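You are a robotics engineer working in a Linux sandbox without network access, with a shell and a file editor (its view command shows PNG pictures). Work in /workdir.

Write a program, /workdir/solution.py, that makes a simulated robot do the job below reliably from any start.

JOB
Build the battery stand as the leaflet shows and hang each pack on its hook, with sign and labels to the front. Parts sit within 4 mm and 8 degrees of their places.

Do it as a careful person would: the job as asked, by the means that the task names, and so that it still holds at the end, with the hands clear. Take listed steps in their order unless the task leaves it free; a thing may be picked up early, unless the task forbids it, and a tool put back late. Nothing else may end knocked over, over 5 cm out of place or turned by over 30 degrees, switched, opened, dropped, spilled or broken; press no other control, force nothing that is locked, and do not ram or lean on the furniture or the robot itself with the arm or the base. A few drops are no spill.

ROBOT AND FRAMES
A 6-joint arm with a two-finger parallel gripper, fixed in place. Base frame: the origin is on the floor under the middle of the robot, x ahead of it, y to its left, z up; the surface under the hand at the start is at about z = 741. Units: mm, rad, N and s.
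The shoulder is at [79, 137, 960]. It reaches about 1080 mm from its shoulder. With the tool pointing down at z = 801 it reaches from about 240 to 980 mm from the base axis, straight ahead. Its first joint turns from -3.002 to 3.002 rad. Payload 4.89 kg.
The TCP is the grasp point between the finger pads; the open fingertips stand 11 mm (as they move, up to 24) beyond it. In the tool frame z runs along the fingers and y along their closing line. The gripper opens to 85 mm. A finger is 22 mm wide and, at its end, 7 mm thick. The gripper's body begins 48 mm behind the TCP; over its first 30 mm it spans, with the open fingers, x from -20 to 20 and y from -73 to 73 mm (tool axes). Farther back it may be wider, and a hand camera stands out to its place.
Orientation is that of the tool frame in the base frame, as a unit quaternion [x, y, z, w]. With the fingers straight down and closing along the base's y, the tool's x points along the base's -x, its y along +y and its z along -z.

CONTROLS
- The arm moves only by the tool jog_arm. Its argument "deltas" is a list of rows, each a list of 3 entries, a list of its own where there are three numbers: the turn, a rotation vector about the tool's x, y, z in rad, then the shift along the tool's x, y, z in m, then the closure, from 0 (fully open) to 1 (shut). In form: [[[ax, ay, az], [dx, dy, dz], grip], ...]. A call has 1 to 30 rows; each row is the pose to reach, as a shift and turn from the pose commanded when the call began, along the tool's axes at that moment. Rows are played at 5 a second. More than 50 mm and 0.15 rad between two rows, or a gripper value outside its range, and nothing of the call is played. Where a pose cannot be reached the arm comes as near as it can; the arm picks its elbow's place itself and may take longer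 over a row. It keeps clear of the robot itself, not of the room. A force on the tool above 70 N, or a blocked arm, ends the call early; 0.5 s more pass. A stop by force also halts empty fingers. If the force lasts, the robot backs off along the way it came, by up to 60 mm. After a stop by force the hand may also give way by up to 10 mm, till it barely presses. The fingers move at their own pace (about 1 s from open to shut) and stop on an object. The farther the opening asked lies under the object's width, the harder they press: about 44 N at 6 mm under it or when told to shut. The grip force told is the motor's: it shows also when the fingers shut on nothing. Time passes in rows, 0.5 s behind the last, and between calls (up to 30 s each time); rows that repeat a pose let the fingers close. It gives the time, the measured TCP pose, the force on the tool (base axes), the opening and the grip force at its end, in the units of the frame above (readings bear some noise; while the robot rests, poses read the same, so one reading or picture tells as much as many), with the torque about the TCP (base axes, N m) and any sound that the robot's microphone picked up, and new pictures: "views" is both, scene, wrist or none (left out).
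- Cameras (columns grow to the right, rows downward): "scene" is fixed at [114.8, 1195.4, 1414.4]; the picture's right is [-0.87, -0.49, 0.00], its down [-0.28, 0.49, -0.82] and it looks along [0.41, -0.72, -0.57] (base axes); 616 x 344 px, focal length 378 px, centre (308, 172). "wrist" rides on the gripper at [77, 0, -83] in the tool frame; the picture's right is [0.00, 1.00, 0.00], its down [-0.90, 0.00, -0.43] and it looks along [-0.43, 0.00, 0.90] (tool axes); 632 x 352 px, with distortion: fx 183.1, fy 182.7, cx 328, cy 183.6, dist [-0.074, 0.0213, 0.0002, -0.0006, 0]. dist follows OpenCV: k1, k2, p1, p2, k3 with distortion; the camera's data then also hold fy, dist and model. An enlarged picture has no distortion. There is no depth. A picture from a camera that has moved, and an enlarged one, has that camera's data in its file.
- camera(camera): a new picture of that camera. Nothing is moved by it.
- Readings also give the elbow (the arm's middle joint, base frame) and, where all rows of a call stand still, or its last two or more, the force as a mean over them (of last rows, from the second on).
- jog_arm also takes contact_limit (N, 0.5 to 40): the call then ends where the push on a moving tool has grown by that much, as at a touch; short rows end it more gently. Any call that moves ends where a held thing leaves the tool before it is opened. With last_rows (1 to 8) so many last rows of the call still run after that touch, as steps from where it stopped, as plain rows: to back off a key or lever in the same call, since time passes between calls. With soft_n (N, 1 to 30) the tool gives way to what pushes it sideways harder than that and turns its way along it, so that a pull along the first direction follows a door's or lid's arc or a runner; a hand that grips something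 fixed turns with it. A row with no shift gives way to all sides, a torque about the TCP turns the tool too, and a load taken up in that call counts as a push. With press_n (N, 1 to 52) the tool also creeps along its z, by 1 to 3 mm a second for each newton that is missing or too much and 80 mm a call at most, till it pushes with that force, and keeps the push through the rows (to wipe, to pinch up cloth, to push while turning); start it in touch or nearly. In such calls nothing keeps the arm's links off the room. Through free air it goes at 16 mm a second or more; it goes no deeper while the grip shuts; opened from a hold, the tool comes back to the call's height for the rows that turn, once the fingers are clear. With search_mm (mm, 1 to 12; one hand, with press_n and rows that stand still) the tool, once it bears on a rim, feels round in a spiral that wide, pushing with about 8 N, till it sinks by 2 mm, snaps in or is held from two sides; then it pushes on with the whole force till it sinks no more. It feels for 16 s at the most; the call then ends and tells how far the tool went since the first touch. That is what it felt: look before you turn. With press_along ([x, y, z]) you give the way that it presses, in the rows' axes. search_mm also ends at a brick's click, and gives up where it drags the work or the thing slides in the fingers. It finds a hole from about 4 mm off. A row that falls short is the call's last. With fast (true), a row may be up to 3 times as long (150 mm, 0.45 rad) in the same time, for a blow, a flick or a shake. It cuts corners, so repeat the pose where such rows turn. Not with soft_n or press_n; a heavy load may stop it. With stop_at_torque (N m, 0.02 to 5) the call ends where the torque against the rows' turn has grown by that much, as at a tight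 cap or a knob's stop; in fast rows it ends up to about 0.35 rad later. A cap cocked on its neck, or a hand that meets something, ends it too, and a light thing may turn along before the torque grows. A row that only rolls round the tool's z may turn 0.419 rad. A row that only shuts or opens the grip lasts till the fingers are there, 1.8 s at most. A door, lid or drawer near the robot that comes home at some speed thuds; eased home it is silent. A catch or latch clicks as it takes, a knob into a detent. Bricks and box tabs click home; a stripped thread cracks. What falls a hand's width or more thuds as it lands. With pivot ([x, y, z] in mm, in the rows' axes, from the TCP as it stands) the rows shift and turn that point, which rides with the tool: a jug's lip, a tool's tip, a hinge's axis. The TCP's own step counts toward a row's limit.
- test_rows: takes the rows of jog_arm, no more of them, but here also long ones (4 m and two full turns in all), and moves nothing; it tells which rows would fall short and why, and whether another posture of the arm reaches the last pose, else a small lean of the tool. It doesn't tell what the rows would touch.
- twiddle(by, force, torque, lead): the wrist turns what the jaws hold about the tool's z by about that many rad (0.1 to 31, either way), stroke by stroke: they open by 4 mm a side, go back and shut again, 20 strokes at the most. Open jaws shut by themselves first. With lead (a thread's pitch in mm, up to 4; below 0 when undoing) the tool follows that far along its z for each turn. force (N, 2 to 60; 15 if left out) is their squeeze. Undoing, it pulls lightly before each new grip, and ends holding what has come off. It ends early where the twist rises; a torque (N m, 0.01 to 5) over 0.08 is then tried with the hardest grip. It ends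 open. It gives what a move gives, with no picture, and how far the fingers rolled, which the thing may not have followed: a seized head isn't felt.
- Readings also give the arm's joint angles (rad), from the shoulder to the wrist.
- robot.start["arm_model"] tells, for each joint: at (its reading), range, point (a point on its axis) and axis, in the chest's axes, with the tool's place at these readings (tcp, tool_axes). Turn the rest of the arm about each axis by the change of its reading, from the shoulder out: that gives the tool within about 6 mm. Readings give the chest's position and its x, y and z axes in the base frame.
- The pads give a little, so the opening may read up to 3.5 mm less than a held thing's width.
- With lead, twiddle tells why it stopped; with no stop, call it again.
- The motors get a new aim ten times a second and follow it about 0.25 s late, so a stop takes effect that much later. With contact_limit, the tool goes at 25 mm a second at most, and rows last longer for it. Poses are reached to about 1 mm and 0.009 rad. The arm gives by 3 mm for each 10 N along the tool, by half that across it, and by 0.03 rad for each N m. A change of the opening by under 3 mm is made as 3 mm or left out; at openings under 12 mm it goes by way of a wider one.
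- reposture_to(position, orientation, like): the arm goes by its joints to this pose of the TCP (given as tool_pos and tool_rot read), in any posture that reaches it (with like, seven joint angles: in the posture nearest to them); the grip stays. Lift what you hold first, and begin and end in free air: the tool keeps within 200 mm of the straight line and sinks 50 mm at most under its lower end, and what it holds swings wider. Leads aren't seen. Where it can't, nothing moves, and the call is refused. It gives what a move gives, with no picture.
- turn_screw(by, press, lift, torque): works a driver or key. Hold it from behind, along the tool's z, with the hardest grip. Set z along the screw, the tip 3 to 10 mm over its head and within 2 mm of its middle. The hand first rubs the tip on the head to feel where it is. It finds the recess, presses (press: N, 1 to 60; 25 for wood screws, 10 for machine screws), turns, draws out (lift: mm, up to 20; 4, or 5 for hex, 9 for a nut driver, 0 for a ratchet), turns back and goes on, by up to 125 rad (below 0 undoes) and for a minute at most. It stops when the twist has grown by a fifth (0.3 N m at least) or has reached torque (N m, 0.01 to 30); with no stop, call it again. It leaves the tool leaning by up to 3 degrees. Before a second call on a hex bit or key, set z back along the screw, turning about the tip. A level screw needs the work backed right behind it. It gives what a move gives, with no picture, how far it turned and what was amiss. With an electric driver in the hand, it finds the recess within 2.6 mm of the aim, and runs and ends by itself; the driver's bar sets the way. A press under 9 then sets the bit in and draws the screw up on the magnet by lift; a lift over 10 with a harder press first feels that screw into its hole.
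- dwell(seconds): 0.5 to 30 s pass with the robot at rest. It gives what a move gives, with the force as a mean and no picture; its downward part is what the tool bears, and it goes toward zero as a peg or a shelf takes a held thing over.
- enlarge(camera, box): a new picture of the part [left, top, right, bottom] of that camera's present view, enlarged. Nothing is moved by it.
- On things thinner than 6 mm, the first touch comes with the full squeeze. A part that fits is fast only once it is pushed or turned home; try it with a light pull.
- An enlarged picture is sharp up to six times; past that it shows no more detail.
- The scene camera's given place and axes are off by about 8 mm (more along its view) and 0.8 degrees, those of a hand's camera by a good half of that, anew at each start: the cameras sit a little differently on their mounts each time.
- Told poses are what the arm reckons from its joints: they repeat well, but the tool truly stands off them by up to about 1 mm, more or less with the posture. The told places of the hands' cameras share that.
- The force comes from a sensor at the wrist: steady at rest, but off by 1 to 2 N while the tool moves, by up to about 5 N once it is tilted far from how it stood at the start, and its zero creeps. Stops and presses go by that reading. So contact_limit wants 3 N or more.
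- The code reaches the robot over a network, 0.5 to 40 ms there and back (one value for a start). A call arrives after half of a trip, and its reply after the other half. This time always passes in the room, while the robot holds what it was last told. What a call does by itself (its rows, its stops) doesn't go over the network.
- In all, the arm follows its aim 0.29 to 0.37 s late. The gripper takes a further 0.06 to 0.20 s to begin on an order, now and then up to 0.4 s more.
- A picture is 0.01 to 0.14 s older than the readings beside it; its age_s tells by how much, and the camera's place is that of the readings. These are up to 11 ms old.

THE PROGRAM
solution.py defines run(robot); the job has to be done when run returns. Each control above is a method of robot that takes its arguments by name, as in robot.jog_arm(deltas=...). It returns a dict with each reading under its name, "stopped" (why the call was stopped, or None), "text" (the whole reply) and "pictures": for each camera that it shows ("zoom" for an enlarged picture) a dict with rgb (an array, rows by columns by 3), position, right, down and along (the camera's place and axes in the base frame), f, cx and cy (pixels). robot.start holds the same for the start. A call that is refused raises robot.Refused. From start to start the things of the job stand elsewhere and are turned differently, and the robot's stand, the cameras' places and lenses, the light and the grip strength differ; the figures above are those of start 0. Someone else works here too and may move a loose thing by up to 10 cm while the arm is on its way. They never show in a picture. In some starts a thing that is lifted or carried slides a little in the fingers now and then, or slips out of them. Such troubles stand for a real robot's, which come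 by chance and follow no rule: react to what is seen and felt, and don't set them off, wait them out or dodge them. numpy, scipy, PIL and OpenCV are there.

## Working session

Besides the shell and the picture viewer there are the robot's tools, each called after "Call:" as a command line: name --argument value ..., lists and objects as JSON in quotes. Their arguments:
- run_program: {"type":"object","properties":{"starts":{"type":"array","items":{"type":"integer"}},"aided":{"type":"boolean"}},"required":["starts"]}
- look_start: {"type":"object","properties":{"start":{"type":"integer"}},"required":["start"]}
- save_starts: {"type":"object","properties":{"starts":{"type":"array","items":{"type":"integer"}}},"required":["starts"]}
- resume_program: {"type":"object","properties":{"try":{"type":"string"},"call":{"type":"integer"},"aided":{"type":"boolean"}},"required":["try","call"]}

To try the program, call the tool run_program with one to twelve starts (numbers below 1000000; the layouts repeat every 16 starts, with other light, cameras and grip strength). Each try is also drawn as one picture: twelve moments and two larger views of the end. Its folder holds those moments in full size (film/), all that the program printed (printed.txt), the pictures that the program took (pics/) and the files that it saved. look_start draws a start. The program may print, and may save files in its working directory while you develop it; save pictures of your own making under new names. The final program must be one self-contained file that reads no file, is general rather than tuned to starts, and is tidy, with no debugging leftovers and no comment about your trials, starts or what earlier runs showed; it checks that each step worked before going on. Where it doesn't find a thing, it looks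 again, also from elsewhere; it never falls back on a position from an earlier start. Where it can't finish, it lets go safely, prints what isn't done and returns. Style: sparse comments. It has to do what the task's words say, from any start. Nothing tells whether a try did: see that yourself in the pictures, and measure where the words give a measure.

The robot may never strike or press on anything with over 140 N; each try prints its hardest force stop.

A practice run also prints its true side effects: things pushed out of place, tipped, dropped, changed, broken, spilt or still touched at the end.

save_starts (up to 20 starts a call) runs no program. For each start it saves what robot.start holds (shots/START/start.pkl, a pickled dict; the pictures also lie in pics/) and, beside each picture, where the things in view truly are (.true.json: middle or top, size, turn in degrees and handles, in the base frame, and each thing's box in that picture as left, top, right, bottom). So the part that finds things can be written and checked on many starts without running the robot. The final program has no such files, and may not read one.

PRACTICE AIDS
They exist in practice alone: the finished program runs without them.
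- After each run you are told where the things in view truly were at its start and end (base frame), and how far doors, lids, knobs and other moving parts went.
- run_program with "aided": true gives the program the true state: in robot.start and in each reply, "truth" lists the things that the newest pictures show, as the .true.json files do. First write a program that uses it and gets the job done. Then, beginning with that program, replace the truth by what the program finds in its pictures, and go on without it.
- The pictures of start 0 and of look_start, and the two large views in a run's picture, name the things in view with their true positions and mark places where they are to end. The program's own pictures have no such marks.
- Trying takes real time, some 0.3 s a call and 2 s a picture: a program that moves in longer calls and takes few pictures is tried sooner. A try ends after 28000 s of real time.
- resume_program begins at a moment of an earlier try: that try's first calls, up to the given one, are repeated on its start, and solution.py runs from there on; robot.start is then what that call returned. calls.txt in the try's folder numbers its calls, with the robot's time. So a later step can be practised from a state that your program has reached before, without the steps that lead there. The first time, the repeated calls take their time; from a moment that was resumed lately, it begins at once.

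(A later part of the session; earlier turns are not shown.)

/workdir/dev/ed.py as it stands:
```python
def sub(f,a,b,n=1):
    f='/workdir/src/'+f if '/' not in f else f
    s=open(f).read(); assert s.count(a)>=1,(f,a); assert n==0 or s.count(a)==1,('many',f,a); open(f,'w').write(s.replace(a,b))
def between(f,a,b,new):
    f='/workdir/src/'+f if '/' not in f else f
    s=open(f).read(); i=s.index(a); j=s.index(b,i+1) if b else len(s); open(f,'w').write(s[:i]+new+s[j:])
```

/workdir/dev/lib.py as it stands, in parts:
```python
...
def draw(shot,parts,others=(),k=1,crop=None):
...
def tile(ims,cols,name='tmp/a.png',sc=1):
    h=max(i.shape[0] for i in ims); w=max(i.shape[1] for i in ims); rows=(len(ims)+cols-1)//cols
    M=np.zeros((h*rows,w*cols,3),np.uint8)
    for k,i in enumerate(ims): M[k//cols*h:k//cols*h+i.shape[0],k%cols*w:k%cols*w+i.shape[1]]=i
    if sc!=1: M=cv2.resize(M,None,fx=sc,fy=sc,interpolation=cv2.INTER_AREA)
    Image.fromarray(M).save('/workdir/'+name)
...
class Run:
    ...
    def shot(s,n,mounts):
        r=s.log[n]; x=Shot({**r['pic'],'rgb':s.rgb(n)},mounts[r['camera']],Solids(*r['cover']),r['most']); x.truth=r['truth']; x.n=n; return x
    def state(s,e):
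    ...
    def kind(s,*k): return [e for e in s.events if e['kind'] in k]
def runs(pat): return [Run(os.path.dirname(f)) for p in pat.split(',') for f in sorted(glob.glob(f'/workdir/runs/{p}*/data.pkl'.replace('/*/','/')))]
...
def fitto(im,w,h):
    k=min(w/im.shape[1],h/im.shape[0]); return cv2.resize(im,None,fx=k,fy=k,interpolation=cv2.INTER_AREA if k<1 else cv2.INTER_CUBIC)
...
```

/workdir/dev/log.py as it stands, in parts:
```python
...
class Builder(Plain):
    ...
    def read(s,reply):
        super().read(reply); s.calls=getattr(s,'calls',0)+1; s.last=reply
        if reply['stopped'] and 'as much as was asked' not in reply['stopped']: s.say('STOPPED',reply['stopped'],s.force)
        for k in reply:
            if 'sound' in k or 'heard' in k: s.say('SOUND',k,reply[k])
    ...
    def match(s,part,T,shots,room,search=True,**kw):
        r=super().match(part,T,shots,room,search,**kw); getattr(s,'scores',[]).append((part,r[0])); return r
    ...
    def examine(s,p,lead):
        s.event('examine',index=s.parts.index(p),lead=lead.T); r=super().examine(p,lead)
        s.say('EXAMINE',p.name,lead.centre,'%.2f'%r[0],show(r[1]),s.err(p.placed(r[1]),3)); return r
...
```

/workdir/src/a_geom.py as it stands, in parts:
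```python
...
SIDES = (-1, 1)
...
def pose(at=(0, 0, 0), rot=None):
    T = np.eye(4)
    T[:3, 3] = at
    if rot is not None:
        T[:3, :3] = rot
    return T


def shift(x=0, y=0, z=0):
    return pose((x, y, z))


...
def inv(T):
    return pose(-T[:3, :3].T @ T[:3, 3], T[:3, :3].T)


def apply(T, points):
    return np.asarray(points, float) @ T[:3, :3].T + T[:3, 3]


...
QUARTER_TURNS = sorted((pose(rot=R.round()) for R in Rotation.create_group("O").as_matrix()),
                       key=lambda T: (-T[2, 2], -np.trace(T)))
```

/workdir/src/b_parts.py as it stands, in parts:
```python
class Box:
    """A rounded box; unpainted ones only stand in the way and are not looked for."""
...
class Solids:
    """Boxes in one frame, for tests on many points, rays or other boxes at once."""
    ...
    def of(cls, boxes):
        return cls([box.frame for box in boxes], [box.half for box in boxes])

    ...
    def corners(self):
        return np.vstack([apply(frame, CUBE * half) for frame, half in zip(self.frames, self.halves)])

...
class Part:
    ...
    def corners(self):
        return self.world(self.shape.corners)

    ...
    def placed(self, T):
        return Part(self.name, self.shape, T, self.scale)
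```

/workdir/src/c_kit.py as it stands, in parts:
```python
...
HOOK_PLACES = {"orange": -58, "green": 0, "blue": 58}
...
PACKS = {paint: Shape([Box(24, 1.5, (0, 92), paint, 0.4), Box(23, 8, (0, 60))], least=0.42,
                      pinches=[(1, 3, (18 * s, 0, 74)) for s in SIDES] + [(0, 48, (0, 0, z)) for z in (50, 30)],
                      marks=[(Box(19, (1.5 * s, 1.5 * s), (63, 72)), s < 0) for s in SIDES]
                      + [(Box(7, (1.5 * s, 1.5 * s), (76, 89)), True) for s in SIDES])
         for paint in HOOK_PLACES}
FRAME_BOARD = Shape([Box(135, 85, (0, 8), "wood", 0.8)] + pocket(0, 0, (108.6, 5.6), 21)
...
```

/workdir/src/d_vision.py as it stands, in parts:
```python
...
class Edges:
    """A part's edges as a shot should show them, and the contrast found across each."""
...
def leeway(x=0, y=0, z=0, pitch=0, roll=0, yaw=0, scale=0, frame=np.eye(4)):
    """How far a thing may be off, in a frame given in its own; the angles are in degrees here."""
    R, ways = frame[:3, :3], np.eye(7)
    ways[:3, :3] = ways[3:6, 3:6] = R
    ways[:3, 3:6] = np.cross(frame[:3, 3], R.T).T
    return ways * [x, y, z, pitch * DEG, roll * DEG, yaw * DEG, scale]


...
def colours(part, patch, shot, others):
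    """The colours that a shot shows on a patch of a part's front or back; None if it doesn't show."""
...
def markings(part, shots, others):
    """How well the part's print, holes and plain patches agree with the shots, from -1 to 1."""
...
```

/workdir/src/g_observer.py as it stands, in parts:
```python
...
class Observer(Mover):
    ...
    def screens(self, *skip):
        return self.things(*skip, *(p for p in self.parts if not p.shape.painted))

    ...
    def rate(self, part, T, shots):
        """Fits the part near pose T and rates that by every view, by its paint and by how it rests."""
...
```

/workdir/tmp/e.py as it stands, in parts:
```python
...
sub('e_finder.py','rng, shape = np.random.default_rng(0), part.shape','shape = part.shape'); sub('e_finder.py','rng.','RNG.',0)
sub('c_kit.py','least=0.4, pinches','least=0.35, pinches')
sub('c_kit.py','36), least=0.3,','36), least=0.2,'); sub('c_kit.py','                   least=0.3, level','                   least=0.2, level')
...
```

```bash
cd /workdir && cat dev/span.sh; dev/span.sh 023_start1 840 1130 | grep -v -E 'measure post|=====' | cut -c1-140 | head -90
```

```text
#!/bin/bash
# usage: span.sh run from to
grep -v '^$' /workdir/runs/$1/printed.txt | sed 's/  */ /g; s/\[ /[/g' | awk -v a=$2 -v b=$3 '{if(match($0,/^\[[0-9]+\]/)) n=substr($0,2,RLENGTH-2)+0; if(n>=a&&n<=b) print}' | cut -c1-175
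[840] EXAMINE sign [615.5 701.6 757.9] 0.90 [585.3 708.1 770. ][-78.7 95.2 -63.6] ERR [-0.1 1. -0.5] yaw -0.1 tilt 112.7/112
[840] RESTAGE sign [0. -0.9 -0.4] [-261.1 9.1 24.7]
[840] take sign [8.1 -19.5 37.9][-75.9 -15.1 19. ] lean 23
[844] confirm sign 0.82 [0.1 0.4 0.1][0.2 -0. 0.1] ERR [0. 1.3 -0.4] yaw -0.1 tilt 112.6/112
[848] STOPPED stopped in row 1: the held thing left the tool; the commanded pose is now the measured one [-2.5 0.3 4. ]
[849] closed 0.0
Trying again: the fingers missed the sign.
[850] STOPPED stopped in row 6: the held thing left the tool; the commanded pose is now the measured one [0.3 1.2 -0.9]
[859] FIND sign [615.1 702.1 757. ]
[868] EXAMINE sign [615.1 702.1 757. ] 0.78 [603.2 701.2 770. ][-78.7 95.2 -63.7] ERR [-0.1 1. -0.5] yaw -0.1 tilt 112.7/112
[868] RESTAGE sign [0. -0.9 -0.4] [-255.1 27.4 24.7]
[868] take sign [-20.6 -18.2 38.2][-75.9 -15.1 19. ] lean 23
[872] confirm sign 0.81 [-0.2 0.2 0.1][0.1 -0. -0. ] ERR [-0.3 1.1 -0.4] yaw -0.0 tilt 112.6/112
[877] closed 48.1
[877] took 48.1 58.1 [-0.8 0.5 2.7]
[880] regauge sign [0.4 -5.8 -0.1][0. -0.1 -0.1] ERR [-0.2 -2.6 -3.5] yaw -5.0 tilt 100.5/112 BIG w 48.1 57.4 1.3s
[885] regauge sign [0.6 -0. 0.1][-0. -0. 0.1] ERR [-0.5 -4.6 -2.5] yaw 69.6 tilt 90.2/96 BIG w 47.6 57.5 1.5s
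[889] lower left 3.5 [0.8 -2.6 0.3] [0.17, -0.09, -0.26] JAM
[892] LEFT [1. -0. -0.] [423.7 -173.4 110.5]
[906] measure sign 0.11 MISSING ERR [103. -67.5 22.6] yaw 76.1 tilt 90.1/92 BIG mark -0.93
[906] FIND sign [396.4 28.1 843. ]
[925] EXAMINE sign [330.5 -0.8 741.5] 0.86 [312.3 27.6 740.7][-32.6 110.5 -107.3] ERR [0.8 0.3 -0.3] yaw -0.3 tilt 91.7/92
[925] RESTAGE sign [0. -1. -0.] [455.5 -238. 7.2]
[925] take sign [-17.5 -17.5 42.7][41.8 100.8 100.8] lean 45
[929] confirm sign 0.74 [0. 0. 0.1][-0.6 0. -0. ] ERR [0.8 0.7 -0.2] yaw -0.3 tilt 92.3/92
[937] closed 46.7
[937] took 46.7 59.2 [3.2 -5.7 19. ]
[940] regauge sign [0. -0.3 -0.1][-0.2 0.3 0.5] ERR [0.5 0. 0. ] yaw 0.4 tilt 93.1/94 w 46.7 59.3 1.5s
[942] STOPPED stopped in row 13: the held thing left the tool; the commanded pose is now the measured one [-1.6 -0.2 0.7]
[942] SOUND heard thud
Trying again: the sign slipped out of the fingers.
[955] FIND sign [352.5 10.3 876.5]
[975] EXAMINE sign [314. 57.3 741.5] 0.91 [293.3 83.7 741. ][-37.1 107.5 -103.5] ERR [0.4 0.2 -0. ] yaw 0.1 tilt 92.2/92
[975] RESTAGE sign [-0. -1. -0.] [398.5 -257.6 7.2]
[975] take sign [-18.5 -18.5 42.7][41.8 100.8 100.8] lean 45
[979] confirm sign 0.76 [-0.1 0.2 0. ][-0.1 -0. -0.2] ERR [0.3 0.5 -0. ] yaw 0.2 tilt 92.3/92
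[984] closed 46.7
[984] took 46.7 59.9 [0.8 -1.8 3.6]
[987] regauge sign [0.2 0.4 -0.2][-0.2 0.1 0.3] ERR [0.5 0.5 -0.7] yaw 0.1 tilt 92.4/93 w 46.7 60.3 1.5s
[991] regauge sign [0.3 -0.2 0.5][-0. -0.1 -0.3] ERR [0.8 0.6 -0.4] yaw 10.8 tilt 90.0/90 w 46.7 60.1 1.5s
[993] lower left -0.0 [-0.4 -0.1 -0.1] [0.11, -0.11, 0.05] 
[996] LEFT [-1. -0. 0.] [423.6 -173.2 107.1]
[1010] measure sign 0.13 MISSING ERR [-99.1 -71.3 8.5] yaw 3.6 tilt 90.0/92 BIG mark -0.94
[1010] FIND sign [396.6 28.2 839.6]
[1019] EXAMINE sign [396.6 28.2 839.6] 0.87 [318.9 51.3 740.6][-86.7 36.2 -34.5] ERR [-0.3 0.6 -0.8] yaw -0.0 tilt 92.0/92
[1019] RESTAGE sign [-0. -1. -0.] [380.1 -230. 6.9]
[1019] take sign [-19.9 -20. 42.7][-88.7 -17.7 17.7] lean 23
[1024] confirm sign 0.70 [-0.6 -0.1 0. ][-0.2 -0.1 -0.3] ERR [-0.9 0.6 -0.7] yaw 0.1 tilt 92.2/92
[1032] closed 46.7
[1032] took 46.7 60.4 [-0.5 0.6 4. ]
[1035] regauge sign [-0.2 -0.2 -0.1][-0. 0.3 0. ] ERR [-0.3 0.2 -0.3] yaw -0.2 tilt 92.2/93 w 46.7 59.2 1.2s
[1040] regauge sign [-0.3 0.2 -0.5][-0.2 0. 0.3] ERR [-1. 0.7 0. ] yaw -22.6 tilt 89.9/90 w 46.7 59.7 1.5s
[1046] lower left 0.1 [0. -1.7 0.4] [0.1, -0.14, -0.09] 
[1049] LEFT [1. -0. 0.] [147.6 -173.6 107.2]
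[1064] measure sign 0.12 MISSING ERR [99.4 -67.5 3. ] yaw -7.6 tilt 90.0/92 BIG mark -0.92
[1064] FIND sign [410.9 303.8 839.7]
[1073] EXAMINE sign [410.9 303.8 839.7] 0.84 [345.1 342.8 740. ][-1.9 -127.9 124.7] ERR [-0. 0.8 0.2] yaw 0.2 tilt 91.4/92
[1073] RESTAGE sign [0. -1. -0.] [145.2 -240.7 6.7]
[1073] take sign [-27.9 -16.1 42.7][-80.9 46.7 -46.7] lean 60
[1078] confirm sign 0.74 [0.7 -0.1 -0.4][-0.1 -0. 0.4] ERR [0.7 0.7 -0.1] yaw 0.2 tilt 91.5/92
[1083] closed 46.7
[1083] took 46.7 59.6 [0.7 -1.6 0.8]
[1086] regauge sign [0.1 -0.1 -0.1][-0.2 -0. -0.1] ERR [0.9 -0.1 0.4] yaw 0.2 tilt 91.8/92 w 46.7 59.7 1.2s
[1091] regauge sign [0.3 0.1 0.3][-0. -0.3 -0.5] ERR [0.7 0.4 0.3] yaw -3.7 tilt 89.7/90 w 46.7 59.7 1.3s
[1093] lower left 0.7 [0.1 0.8 0. ] [-0.05, -0.04, 0.12] 
[1096] LEFT [-1. 0. 0.] [423.2 -173.7 107.7]
[1111] measure sign 0.07 MISSING ERR [-100.3 -1.2 8.4] yaw 22.6 tilt 90.0/92 BIG mark -0.94
[1111] FIND sign [396.2 28.6 840.3]
[1120] EXAMINE sign [396.2 28.6 840.3] 0.72 [356. 20.4 740.5][-72.9 64.7 -64. ] ERR [-0.3 -0.1 -0.2] yaw -0.3 tilt 90.7/92
[1120] RESTAGE sign [0. -1. -0.] [427.9 -180.8 7.6]
[1120] take sign [16.4 -16.4 42.7][-84.9 -35.2 35.2] lean 45
[1125] confirm sign 0.73 [0. -0.2 0.2][-1.4 -0.1 -0.1] ERR [-0.4 0.5 0. ] yaw -0.1 tilt 92.1/92
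```

```bash
cd /workdir && dev/span.sh 023_start0 630 800 | grep -v -E 'measure post|=====' | cut -c1-140 | head -60
```

```text
[631] EXAMINE sign [383. 725.6 750.3] 0.71 [414.7 726. 754.7][76.4 -76. -64.2] ERR [0.2 0.5 0.7] yaw 0.4 tilt 99.5/99
[631] RESTAGE sign [0. 1. -0.2] [-278.6 -108.3 11.6]
[631] take sign [0. 20.2 41.2][90. -0. -0.] lean 10
[635] confirm sign 0.82 [-0.2 -0.2 0.2][-0. -0. 0.1] ERR [-0. 0.4 0.8] yaw 0.3 tilt 99.5/99
[640] closed 45.3
[640] took 45.3 42.8 [0. -0.3 0.7]
[643] regauge sign [-0.3 -0.5 0.1][-0. -0. -0.1] ERR [-0.1 -0.4 0.9] yaw 0.4 tilt 99.5/99 w 45.3 42.7 1.1s
[648] regauge sign [0. -0.2 0. ][-0.1 -0. -0.1] ERR [-0.4 -0.7 0.3] yaw 0.1 tilt 90.0/90 w 45.3 42.4 1.1s
[650] lower left 0.2 [0. 0. 0.3] [0.01, -0.04, 0.01] 
[653] LEFT [-0. 1. -0.] [106.1 -174. 7.4]
[667] measure sign 0.67 MISSING ERR [0.2 0.2 0.3] yaw 0.1 tilt 90.2/92 mark -0.24
[667] FIND sign [345.8 337.3 745.2]
[676] EXAMINE sign [345.8 337.3 745.2] 0.76 [347.7 305. 746.4][4.5 -127.5 -122.9] ERR [0.6 0.2 -0.2] yaw 0.1 tilt 92.1/92
[676] RESTAGE sign [0. 1. -0.] [106.6 -174.3 7.4]
[676] take sign [-18.5 18.5 41.2][84.9 35.2 35.2] lean 45
[680] confirm sign 0.79 [-0.1 -0.2 0.1][-0.1 -0. -0. ] ERR [0.5 0.1 -0.1] yaw 0.1 tilt 92.0/92
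[685] closed 45.3
[685] took 45.3 42.9 [-0.7 -0. 1.8]
[688] regauge sign [0. -0.3 -0.1][0. 0. -0.9] ERR [-0.4 0.7 0. ] yaw -0.0 tilt 92.0/93 w 45.3 42.7 1.0s
[693] regauge sign [0.1 0. 0. ][0.1 0.2 -0. ] ERR [-0.8 -0.4 -0.3] yaw 0.3 tilt 90.2/90 w 45.3 43.1 1.3s
[697] lower left 1.7 [-1. 0.5 1.1] [-0.05, -0.01, -0.07] 
[700] LEFT [-1. -0. -0.] [63.5 123.8 105.4]
[714] measure sign 0.12 MISSING ERR [-98.5 -35.3 82.8] yaw 54.3 tilt 90.2/92 BIG mark -0.76
[714] FIND sign [639.6 401.5 843.2]
[724] EXAMINE sign [639.6 401.5 843.2] 0.78 [744.4 396.2 746.7][-37.7 -107.1 102.8] ERR [0.2 -0.4 0.8] yaw -0.0 tilt 92.3/92
[724] RESTAGE sign [0. -1. -0.] [99.6 206.1 7.6]
[724] take sign [15. -19.6 41.2][-86.5 -29.4 29.4] lean 37
[728] confirm sign 0.74 [-0.3 0.2 -0.8][-0.1 -0.1 0. ] ERR [-0.1 -0.2 0. ] yaw 0.1 tilt 92.4/92
[733] closed 45.3
[733] took 45.3 42.3 [0.2 -1.2 3.3]
[736] regauge sign [-0.3 -0.2 0.2][-0. -0.1 0.4] ERR [-0.5 -0.4 0.1] yaw 0.0 tilt 92.2/92 w 45.3 42.1 1.7s
[740] regauge sign [0.1 -0. -0.4][-0.1 -0.1 -0.1] ERR [-0.1 0.6 -0.2] yaw -4.5 tilt 90.3/90 w 45.3 42.2 1.6s
[743] lower left 0.8 [-1.1 0. 1.5] [-0.02, 0.02, -0.09] 
[746] LEFT [1. -0. -0.] [63.6 123.8 104.5]
[760] measure sign 0.69 [0.6 -0.6 0.2][-0.3 0.2 -0.1] ERR [0. -0. 0.5] yaw 49.5 tilt 90.0/90 mark 0.92
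[760] take sign [10.2 0. 49.6][-0. -135. 0.] lean 45
[764] confirm sign 0.86 [-0. 0. 0.][0. 0. 0.] ERR [0. 0. 0.5] yaw 44.7 tilt 90.0/90
[771] closed 5.5
[771] took 5.5 41.9 [-0.2 -1.1 1.4]
[775] confirm post 0.00 FAILED ERR [-1.1 -0.3 -0.1] yaw -0.2 tilt 1.0/1
[787] spot foot (array([437.6, 507.9, 828.9]), np.float64(0.937), 'ERR [-0.4 -0.1 64.9] yaw -0.3 tilt 0.0/0 BIG', '0.56')
[787] TRACK foot [0. 0. 0.][0. 0. 0.] ERR [0.1 0.3 0.6] yaw -0.3 tilt 0.0/0
[799] regauge sign [-0.3 0.1 -4.5][-0.1 0.2 -0.1] ERR [2.7 0.7 -0.7] yaw -0.3 tilt 0.3/1 BIG w 5.5 41.8 1.4s
```

```bash
cd /workdir && dev/span.sh 023_start6 450 500 | cut -c1-150; dev/span.sh 023_start8 397 433 | cut -c1-150;  dev/span.sh 023_start11 690 745 | cut -c1-150; grep -h -A3 'held thing left' runs/0{17,18,19,20,21,23}_*/printed.txt | grep -o 'the [a-z ]* slipped' | sort | uniq -c; sed -n 1,94p src/b_parts.py
```

```text
[451] measure orange pack 0.51 [0.7 -2. -0.7][-2.5 -5.1 0.4] ERR [-1.2 -0.4 -3.6] yaw -0.3 tilt 92.2/90 BIG mark 0.68
[451] RESTAGE orange pack [-0. -1. -0.] [472.1 -206.5 10.1]
[451] take orange pack [-0. -14.8 59.8][-95.8 95.8 47.3] lean 40
[455] confirm orange pack 0.76 FAILED ERR [-1.2 -0.4 -3.6] yaw -0.3 tilt 92.2/90 BIG
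[462] measure orange pack 0.69 [0.2 0.1 3.1][1.3 -0.6 0.4] ERR [-1.4 -1.3 -0.6] yaw 0.3 tilt 90.9/90 mark 0.64
[473] closed 45.4
[473] took 45.4 46.5 [0.4 0. 0.4]
[476] regauge orange pack [-0. 0.1 0.2][0. -0.1 -0. ] ERR [0.2 -1.9 -0.5] yaw 0.5 tilt 90.9/90 w 45.4 45.8 0.4s
[481] regauge orange pack [0.3 -0. -4. ][-2.1 0. -0. ] ERR [-0.1 -1.6 -0.7] yaw 0.5 tilt 2.1/178 w 45.4 45.7 0.4s
[484] lower left -0.7 [0.3 -0.9 -0.6] [0.06, -0.14, 0.14] 
[485] SOUND heard thud
[487] LEFT [0. 0. 1.] [-189.3 -223.4 45.5]
[487] ===== orange pack 4 t 862.3
[494] measure hook 0.61 [0.8 0.2 -0.1][-0. -0.1 -0.3] ERR [-0.1 0.4 -0.2] yaw -0.5 tilt 0.1/1 
[500] measure orange pack 0.07 MISSING ERR [0. -56.9 35.9] yaw 0.5 tilt 0.0/90 BIG mark -0.01
[500] FIND orange pack [510.2 410.5 785.9]
[397] EXAMINE orange pack [485.8 516.7 761. ] 0.95 [500. 555.8 750.7][-18. -102.5 127.5] ERR [0.1 0.2 0.4] yaw 0.1 tilt 77.6/77
[397] RESTAGE orange pack [-0. -1. 0.2] [264.2 111.3 15.4]
[397] take orange pack [-4.2 -15.8 55.5][-99.5 -87.2 -64.6] lean 22
[402] confirm orange pack 0.86 [-0. 0.2 -0.2][0.6 0.1 -0.6] ERR [0.1 0. 0.2] yaw -0.1 tilt 77.0/77
[407] closed 45.9
[407] took 45.9 74.5 [-0.2 0.5 0.7]
[410] regauge orange pack [-0.1 0.4 -1.3][-2.9 0. 0. ] ERR [0.7 1.9 -0.5] yaw 3.5 tilt 80.6/77 w 45.9 74.1 0.6s
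[415] regauge orange pack [0. 4.4 -20.8][5.1 0. 0. ] ERR [0.7 1.1 -21.9] yaw -12.8 tilt 5.0/6 BIG w 45.9 74.5 0.6s
[418] lower left -5.4 [0.9 1.7 -2.1] [0.0, -0.07, -0.03] 
[421] LEFT [0. 0. 1.] [-166.1 -223.5 36.2]
[421] ===== orange pack 3 t 670.1
[427] measure hook 0.62 [-0.2 0.2 -0.5][-0.1 -0. 0. ] ERR [0. 0.5 -0.5] yaw 0.2 tilt 0.3/0 
[433] measure orange pack 0.33 MISSING ERR [-1.4 2.6 -5.3] yaw -13.7 tilt 0.1/0 BIG mark 0.88
[433] FIND orange pack [-50. 617.8 780.7]
[691] measure sign 0.72 [-1.4 1.5 0.6][0.7 -0. -0. ] ERR [-0.4 1. 1.4] yaw 0.0 tilt 0.7/0 mark 0.89
[691] take sign [-0. -0. 53.5][0. 180. -0.] lean 1
[695] confirm sign 0.86 [0. 0.1 0. ][0.1 0.1 0. ] ERR [-0.3 1. 1.4] yaw 0.1 tilt 0.9/0
[700] closed 5.7
[700] took 5.7 47.6 [-0.5 -0.2 1.2]
[705] confirm post 0.82 [0.2 1.1 0. ][0.4 -0.1 -0. ] ERR [0.4 3.3 -1.2] yaw -0.2 tilt 2.0/1 BIG
[707] regauge sign [-0.1 -0.1 -0.3][-0.1 -0.1 0.1] ERR [0.8 -0.2 0.5] yaw 0.1 tilt 0.3/0 w 5.7 47.3 1.2s
[712] lower left 14.8 [-0.6 -0.6 2.6] [0.03, 0.06, 0.0] JAM
[715] regauge sign [-0.2 0. -0.2][-0. 0. 0.] ERR [0.6 -0. 0.8] yaw -0.0 tilt 0.1/0 w 5.7 47.5 1.2s
[718] lower left 15.9 [-0.6 -0.7 1.4] [0.13, -0.16, 0.0] JAM
[721] regauge sign [-0.3 -0.1 0. ][-0.1 0. -0. ] ERR [0.8 -0.7 0.5] yaw -0.0 tilt 0.1/0 w 5.7 47.6 1.3s
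[728] lower left 1.1 [0. -0.4 2. ] [0.13, -0.1, 0.08] 
[741] measure post 0.70 [-1.4 -5.1 -0.6][-1.1 0.6 0.8] ERR [-0.1 -0.1 -1.8] yaw 0.6 tilt 0.9/1 
[741] measure post 0.70 [-0.4 -0.7 0.1][-0.1 0.1 0.1] ERR [0.6 -0.9 0.5] yaw 0.2 tilt 0.8/1 
[741] measure sign 0.72 [-0.3 -0.6 1.1][2.8 0.1 0.4] ERR [0.6 -1. 0.8] yaw 0.4 tilt 2.8/3 mark 0.89
[741] check sign True [-0.3 -1. 1.4]
[741] ===== inspect
      2 the blue pack slipped
      5 the cross bar slipped
      3 the green pack slipped
      5 the hook slipped
      8 the orange pack slipped
      1 the post slipped
      3 the sign slipped


class Box:
    """A rounded box; unpainted ones only stand in the way and are not looked for."""

    def __init__(self, x, y, z, paint=None, radius=0.0, frame=np.eye(4)):
        low, high = np.array([sorted(v) if np.ndim(v) else (-v, v) for v in (x, y, z)], float).T
        self.frame = frame @ pose((low + high) / 2)
        self.half = (high - low) / 2
        self.paint, self.radius = paint, radius

    def moved(self, T):
        return Box(*self.half, self.paint, self.radius, T @ self.frame)


class Solids:
    """Boxes in one frame, for tests on many points, rays or other boxes at once."""

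    def __init__(self, frames=(), halves=()):
        self.frames = np.reshape(frames, (-1, 4, 4))
        self.halves = np.reshape(halves, (-1, 3))
        self.centres, self.axes = self.frames[:, :3, 3], self.frames[:, :3, :3]

    @classmethod
    def of(cls, boxes):
        return cls([box.frame for box in boxes], [box.half for box in boxes])

    def __add__(self, other):
        return Solids(np.concatenate([self.frames, other.frames]), np.vstack([self.halves, other.halves]))

    def moved(self, T, scale=1.0):
        frames = self.frames.copy()
        frames[:, :3, 3] *= scale
        return Solids(T @ frames, self.halves * scale)

    def corners(self):
        return np.vstack([apply(frame, CUBE * half) for frame, half in zip(self.frames, self.halves)])

    def local(self, points):
        return (points[None] - self.centres[:, None]) @ self.axes

    def distances(self, points):
        return norm(np.maximum(np.abs(self.local(points)) - self.halves[:, None], 0))

    def contain(self, points):
        return (self.distances(points) == 0).any(axis=0)

    def hide(self, points, eye):
        start = self.local(eye[None])
        way = self.local(points) - start + 1e-9
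        a, b = (-self.halves[:, None] - start) / way, (self.halves[:, None] - start) / way
        enter, leave = np.minimum(a, b).max(axis=2), np.maximum(a, b).min(axis=2)
        return ((0 < enter) & (enter < leave) & (enter < 1)).any(axis=0)

    def gap(self, other, limit=30.0):
        """The least room between these boxes and the others, up to limit; negative on overlap."""
        j, i = np.nonzero(other.distances(self.centres) - norm(self.halves) < limit)
        A, B = self.axes[i].transpose(0, 2, 1), other.axes[j].transpose(0, 2, 1)
        crossed = np.cross(A[:, :, None], B[:, None]).reshape(-1, 9, 3)
        lines = np.concatenate([A, B, unit(crossed + 1e-6 * A[:, :1])], axis=1)
        room = (np.abs(lines @ (self.centres[i] - other.centres[j])[..., None])
                - np.abs(lines @ self.axes[i]) @ self.halves[i, :, None]
                - np.abs(lines @ other.axes[j]) @ other.halves[j, :, None])
        return room.max(axis=1).min(initial=limit)


class Shape:
    """Boxes, with points inside them and along their edges to look for in pictures.

    least: the share of its edges that has to show for it to count as seen.
    pinches: (closing axis, width, spot) for each way to grip it, the usual one first.
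    marks: (patch, busy) for patches on its front and back that show print or a hole, or are plain.
    twin: it is the same when turned front to back. level: it stands flat on the table."""

    def __init__(self, boxes, least=0.0, outlines=(), pinches=(), marks=(), twin=False, level=False):
        self.boxes, self.least, self.pinches, self.marks = boxes, least, pinches, marks
        self.twin, self.level = twin, level
        self.solids = Solids.of(boxes)
        self.painted = [box for box in boxes if box.paint]
        rows = [row for box in self.painted for row in self.edges(box)]
        for start, end, out, paint in outlines:
            start, end, out = (np.array(v, float) for v in (start, end, out))
            rows += [(p, unit(end - start), out, 0 * out, 0 * out, 0, paint) for p in self.spread(start, end)]
        if rows:
            (self.points, self.tangents, self.a, self.b, self.air,
             self.radii, self.paints) = map(np.array, zip(*rows))
        if self.painted:
            self.corners = np.vstack([apply(box.frame, CUBE * box.half) for box in self.painted])
            self.centre = (self.corners.min(axis=0) + self.corners.max(axis=0)) / 2
            self.size = np.ptp(self.corners, axis=0)
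            self.levers = norm(np.cross(np.eye(3)[:, None], self.points - self.centre)).mean(axis=1)

    def edges(self, box):
        """Rows of point, tangent, the two faces' normals, the way into the open, radius and paint."""
```

```bash
cd /workdir && export OMP_NUM_THREADS=1 && cat > /tmp/t1.py <<'E'
exec(open('/workdir/dev/lib.py').read())
R=Run('023_start6'); ims=[]
e=[e for e in R.kind('examine') if e['call']<413][-1]; B=R.state(e); p=B.parts[e['index']]
shots=[B.shot(e['first']+k) for k in range(3)]
r,T,_=B.examine(p,p.placed(e['lead']))
body = Solids.of([box for box in p.shape.painted if box.half.max() > 5]).corners() * p.scale
size, middle = np.ptp(body, axis=0), pose((body.min(axis=0) + body.max(axis=0)) / 2)
for Q in QUARTER_TURNS:
    if np.allclose(np.abs(apply(Q, size)), size):
        rating,U=B.rate(p,T@middle@Q@inv(middle),shots); print(np.diag(Q),rating,markings(p.placed(U),shots,B.screens(p)),B.match(p,U,shots,leeway(),False)[0],sum(Edges(p.placed(U), shot, p.placed(U).solids + B.screens(p) + shot.cover).count for shot in shots))
for s in shots: ims.append(fitto(draw(s,[p.placed(T)]),420,300))
e=[e for e in R.kind('measure') if e['call']<462][-1]; B=R.state(e); p=B.parts[e['index'][0]]
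for n in e['shots'][0]: ims.append(fitto(draw(B.shot(n),[p.placed(e['after'][0])]),420,300))
e=[e for e in R.kind('regauge') if e['call']<481][-1]; B=R.state(e)
ims.append(fitto(draw(B.shot(e['first']),[p.placed(e['after'])]),420,300))
tile(ims,3)
E
python3 /tmp/t1.py; grep -n "def markings" -A22 src/*.py
```

```text
[1. 1. 1. 1.] 0.8354243241697337 0.59017134 0.7278315828285794 222
[-1. -1.  1.  1.] 0.791234805852119 0.35933208 0.728012337317579 222
[ 1. -1. -1.  1.] 0.7167044457265082 -0.012175928 0.7349842523995839 220
[-1.  1. -1.  1.] 0.8493930803494709 0.65114343 0.7349588705995398 220
src/d_vision.py:216:def markings(part, shots, others):
src/d_vision.py-217-    """How well the part's print, holes and plain patches agree with the shots, from -1 to 1."""
src/d_vision.py-218-    votes = []
src/d_vision.py-219-    for (patch, busy), shot in itertools.product(part.shape.marks, shots):
src/d_vision.py-220-        rgb = colours(part, patch, shot, others)
src/d_vision.py-221-        if rgb is not None:
src/d_vision.py-222-            votes.append(np.tanh(np.log(np.log(rgb + 12).std(axis=0).max() / 0.09 + 1e-6)) * (1 if busy else -1))
src/d_vision.py-223-    return np.mean(votes) if votes else 0.0
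```

View /workdir/tmp/a.png

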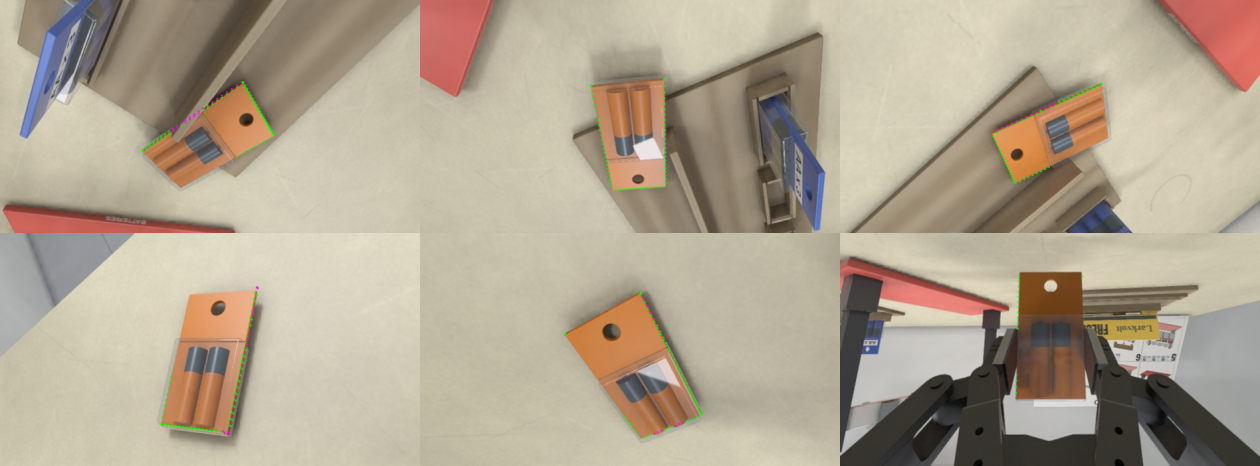

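```bash
cd /workdir && export OMP_NUM_THREADS=1 && cat > /tmp/t2.py <<'E'
exec(open('/workdir/dev/lib.py').read())
new=[(Box(19, (1.5 * s, 1.5 * s), (63, 72)), s < 0) for s in SIDES]+[(Box(7, (1.5 * s, 1.5 * s), (76, 89)), True) for s in SIDES]+[(Box((9*t,21*t), (1.5 * s, 1.5 * s), (77, 88)), False) for s in SIDES for t in SIDES]
old=PACKS['blue'].marks
for R in runs('020_,021_,023_'):
    last=-99
    for e in R.kind('measure'):
        for i,ns,T in zip(e['index'],e.get('shots',[]),e.get('after',[])):
            if 'pack' not in e['parts'][i][0] or (T[2,2]>.9 and hash((R.name,e['call']))%25): continue
            B=R.state(e); p=B.parts[i]; shots=[B.shot(n) for n in ns]; m=shift(z=46*p.scale); out=[]
            for marks in (old,new):
                p.shape.marks=marks
                out.append(np.array([markings(p.placed(T@m@np.diag(d)@inv(m)),shots,B.screens(p)) for d in ((1,1,1,1),(-1,-1,1,1),(1,-1,-1,1),(-1,1,-1,1))]))
            print(R.name,e['call'],p.name[:3],T[2,:3].round(),*out)
E
python3 /tmp/t2.py | head -50
```

```text
020/27 424 ora [0. 0. 1.] [ 0.66 -0.13 -0.31  0.3 ] [ 0.78  0.38 -0.21  0.1 ]
020/7 305 ora [ 0. -0.  1.] [ 0.9   0.06 -0.04  0.52] [ 0.84  0.42 -0.21  0.07]
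020/8 302 ora [ 0. -0.  1.] [0.89 0.01 0.05 0.57] [ 0.91  0.47 -0.25  0.01]
021/53 464 gre [-0. -1. -0.] [ 0.89  0.05 -0.01  0.41] [ 0.9   0.42 -0.2   0.01]
021/53 499 gre [-0. -1.  0.] [ 0.88  0.05 -0.02  0.42] [ 0.9   0.43 -0.21  0.01]
021/53 533 gre [-0. -1. -0.] [ 0.89  0.05 -0.03  0.4 ] [ 0.9   0.42 -0.21  0.01]
021/53 568 gre [-0. -1.  0.] [ 0.88  0.05 -0.03  0.41] [ 0.9   0.43 -0.22  0.  ]
021/53 600 gre [-0. -1.  0.] [ 0.87  0.01 -0.02  0.4 ] [ 0.89  0.47 -0.21  0.  ]
021/53 633 gre [-0. -1.  0.] [ 0.88  0.05 -0.03  0.43] [ 0.9   0.43 -0.21  0.02]
023/11 604 gre [0. 0. 1.] [ 0.76 -0.07 -0.08  0.17] [ 0.84  0.43 -0.12  0.  ]
023/5 442 gre [-0. -1.  0.] [ 0.84  0.1  -0.06  0.38] [ 0.83  0.46 -0.21  0.02]
023/6 444 ora [-0. -1. -0.] [ 0.68 -0.09  0.35  0.6 ] [ 0.11 -0.27  0.25  0.38]
023/6 455 ora [-0. -1. -0.] [ 0.64 -0.05  0.46  0.48] [ 0.13 -0.22  0.56  0.57]
023/6 662 ora [-0. -1.  0.] [ 0.92  0.01 -0.11  0.8 ] [ 0.82  0.36 -0.4   0.06]
023/6 750 ora [-0.  0.  1.] [ 0.8  -0.08 -0.28  0.49] [ 0.83  0.39 -0.25  0.13]
023/7 610 blu [ 0. -0.  1.] [ 0.85  0.04 -0.02  0.47] [ 0.9   0.5  -0.22  0.02]
```

```bash
cd /workdir && export OMP_NUM_THREADS=1 && cat > /tmp/t2.py <<'E'
exec(open('/workdir/dev/lib.py').read())
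def stds(p,shots,others,patches):
    o=[]
    for x,z,y in patches:
        v=[np.log(rgb+12).std(axis=0).max() for s in SIDES for shot in shots for rgb in [colours(p,Box(x,(y*s,y*s),z),shot,others)] if rgb is not None]
        o.append(np.array(v))
    return o
PP=[(19,(63,72),1.5),(19,(65,72),1.5),(7,(76,89),1.5),((9,21),(77,88),1.5),(15,(35,55),1.5)]
for R in runs('019_,020_,021_,023_'):
    for e in R.kind('measure'):
        for i,ns,T in zip(e['index'],e.get('shots',[]),e.get('after',[])):
            n=e['parts'][i][0]
            if not ('pack' in n or n=='sign') or (T[2,2]>.9 and (e['call']*7+len(R.log))%19) or R.name=='021/53' and e['call']>480 or R.name=='023/1': continue
            B=R.state(e); p=B.parts[i]; shots=[B.shot(n) for n in ns]
            print(R.name,e['call'],p.name[:3],T[2,:3].round().astype(int),*stds(p.placed(T),shots,B.screens(p),PP if n!='sign' else [(85,(34,54),3)]))
E
python3 /tmp/t2.py | head -50; grep -n "def colours" -A14 src/d_vision.py
```

```text
020/0 558 sig [0 0 1] [0.35 0.37]
020/1 424 ora [0 0 1] [0.38 0.34] [0.38 0.32] [0.22 0.18] [0.01 0.02] [0.28 0.27]
020/27 371 ora [0 0 1] [0.21 0.29] [0.22 0.28] [0.5  0.39] [0.04 0.03] [0.24 0.24]
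020/3 513 sig [0 0 1] [0.52 0.47]
020/5 315 ora [0 0 1] [0.3  0.33] [0.28 0.33] [0.3  0.21] [0.02 0.01] [0.27 0.24]
020/6 429 gre [0 0 1] [0.3  0.33] [0.33 0.33] [0.17 0.22] [0.01 0.02] [0.22 0.21]
021/51 598 sig [0 0 1] [0.43 0.51]
021/53 464 gre [ 0 -1  0] [0.31 0.3 ] [0.33 0.32] [0.49 0.49] [0.02 0.02] [0.25 0.24]
021/54 491 gre [0 0 1] [0.25 0.3 ] [0.28 0.29] [0.19 0.17] [0.01 0.02] [0.21 0.21]
021/54 567 sig [0 0 1] [0.46 0.41]
021/54 605 ora [0 0 1] [0.35] [0.32] [0.24] [0.02 0.03] [0.23]
021/54 605 gre [0 0 1] [0.28 0.21] [0.28 0.23] [0.2  0.26] [0.02 0.01] [0.2]
021/54 605 blu [0 0 1] [0.27 0.22] [0.27 0.25] [0.21 0.29] [0.01 0.02] [0.24 0.13]
021/54 605 sig [0 0 1] [0.43 0.41]
021/55 451 gre [0 0 1] [0.27 0.28] [0.27 0.29] [0.18 0.17] [0.01 0.03] [0.23 0.23]
021/56 378 ora [0 0 1] [0.31 0.34] [0.29 0.32] [0.14 0.28] [0.04 0.02] [0.3  0.31]
021/58 494 blu [0 0 1] [0.33 0.34] [0.35 0.35] [0.44 0.43] [0.02 0.03] [0.16 0.21]
023/0 661 sig [0 1 0] [0.09 0.14]
023/0 708 sig [-1  0  0] [0.24]
023/0 754 sig [1 0 0] [0.44]
023/11 604 gre [0 0 1] [0.29 0.31] [0.3  0.31] [0.19 0.24] [0.01 0.02] [0.24 0.21]
023/2 624 sig [0 0 1] [0.43]
023/5 442 gre [ 0 -1  0] [0.22 0.25] [0.23 0.27] [0.49 0.48] [0.02 0.03] [0.22 0.44]
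023/6 444 ora [ 0 -1  0] [0.22 0.29] [0.21 0.25] [0.19 0.17] [0.1  0.12] [0.45 0.42]
023/6 455 ora [ 0 -1  0] [0.21 0.21] [0.2  0.21] [0.19 0.17] [0.08 0.12] [0.41 0.47]
023/6 662 ora [ 0 -1  0] [0.4  0.41] [0.42 0.43] [0.6 0.4] [0.04 0.03] [0.35 0.48]
023/7 296 ora [0 0 1] [0.27 0.33] [0.28 0.34] [0.63 0.56] [0.03 0.03] [0.22 0.23]
023/8 631 sig [0 0 1] [0.44 0.31]
206:def colours(part, patch, shot, others):
207-    """The colours that a shot shows on a patch of a part's front or back; None if it doesn't show."""
208-    grid = np.array(list(itertools.product(np.linspace(-1, 1, 25), [0], np.linspace(-1, 1, 9))))
209-    outward, eye = part.T[:3, 1] * np.sign(patch.frame[1, 3]), shot.T[:3, 3]
210-    points = part.world(apply(patch.frame, grid * patch.half))
211-    pixels = shot.project(points)
212-    seen = shot.inside(pixels) & ~(others + shot.cover).hide(points, eye) & (unit(eye - points) @ outward > 0.2)
213-    return shot.sample(pixels[seen]) if seen.mean() > 0.5 else None
214-
215-
216-def markings(part, shots, others):
217-    """How well the part's print, holes and plain patches agree with the shots, from -1 to 1."""
218-    votes = []
219-    for (patch, busy), shot in itertools.product(part.shape.marks, shots):
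220-        rgb = colours(part, patch, shot, others)
```

```bash
cd /workdir && export OMP_NUM_THREADS=1 && python3 - <<'E'
exec(open('/workdir/dev/ed.py').read())
between('c_kit.py','                      marks=[(Box(19','         for paint in HOOK_PLACES}','''                      marks=[(Box(x, (1.5 * s, 1.5 * s), z), busy) for s in SIDES for x, z, busy in (
                          (19, (64, 72), s < 0), (7, (76, 89), True),
                          ((9, 21), (77, 88), False), ((-9, -21), (77, 88), False))])
''')
sub('d_vision.py','/ 0.09 + 1e-6','/ 0.11 + 1e-6')
sub('d_vision.py','return np.mean(votes) if votes else 0.0','return (np.mean(votes) + min(votes)) / 2 if votes else 0.0')
E
cat > /tmp/t2.py <<'E'
exec(open('/workdir/dev/lib.py').read())
A=[]
for R in runs('020_,021_,023_'):
    for e in R.kind('measure'):
        for i,ns,T in zip(e['index'],e.get('shots',[]),e.get('after',[])):
            n=e['parts'][i][0]
            if not('pack' in n or n=='sign') or R.name=='023/1' or np.allclose(T,e['parts'][i][1]): continue
            B=R.state(e); p=B.parts[i]; shots=[B.shot(k) for k in ns]; m=shift(z=46*p.scale)
            v=np.array([markings(p.placed(T@m@np.diag(d)@inv(m)),shots,B.screens(p)) for d in ((1,1,1,1),(-1,-1,1,1),(1,-1,-1,1),(-1,1,-1,1))])
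            A.append((n=='sign',*v))
            if v[0]<.3 or v[0]-v[1:2 if n=='sign' else 4].max()<.3: print(R.name,e['call'],p.name[:3],T[2,:3].round(),v)
A=np.array(A)
for k in (0,1): print(np.percentile(A[A[:,0]==k][:,1:],[0,2,50,90,98,100],axis=0).T)
E
python3 /tmp/t2.py | tail -40
```

```text
020/2 612 ora [0. 0. 1.] [ 0.28 -0.2  -0.64 -0.23]
023/6 444 ora [-0. -1. -0.] [-0.28 -0.46 -0.1  -0.08]
023/6 455 ora [-0. -1. -0.] [-0.27 -0.41  0.2   0.02]
[[-0.28  0.44  0.71  0.84  0.86  0.88]
 [-0.46 -0.23 -0.17 -0.12 -0.07 -0.04]
 [-0.65 -0.55 -0.29 -0.1  -0.03  0.2 ]
 [-0.44 -0.39 -0.2  -0.03  0.19  0.29]]
[[ 0.68  0.71  0.85  0.9   0.9   0.92]
 [-0.92 -0.91 -0.88 -0.83 -0.79 -0.78]
 [-0.93 -0.92 -0.88 -0.84 -0.8  -0.79]
 [ 0.67  0.7   0.86  0.9   0.91  0.92]]
```

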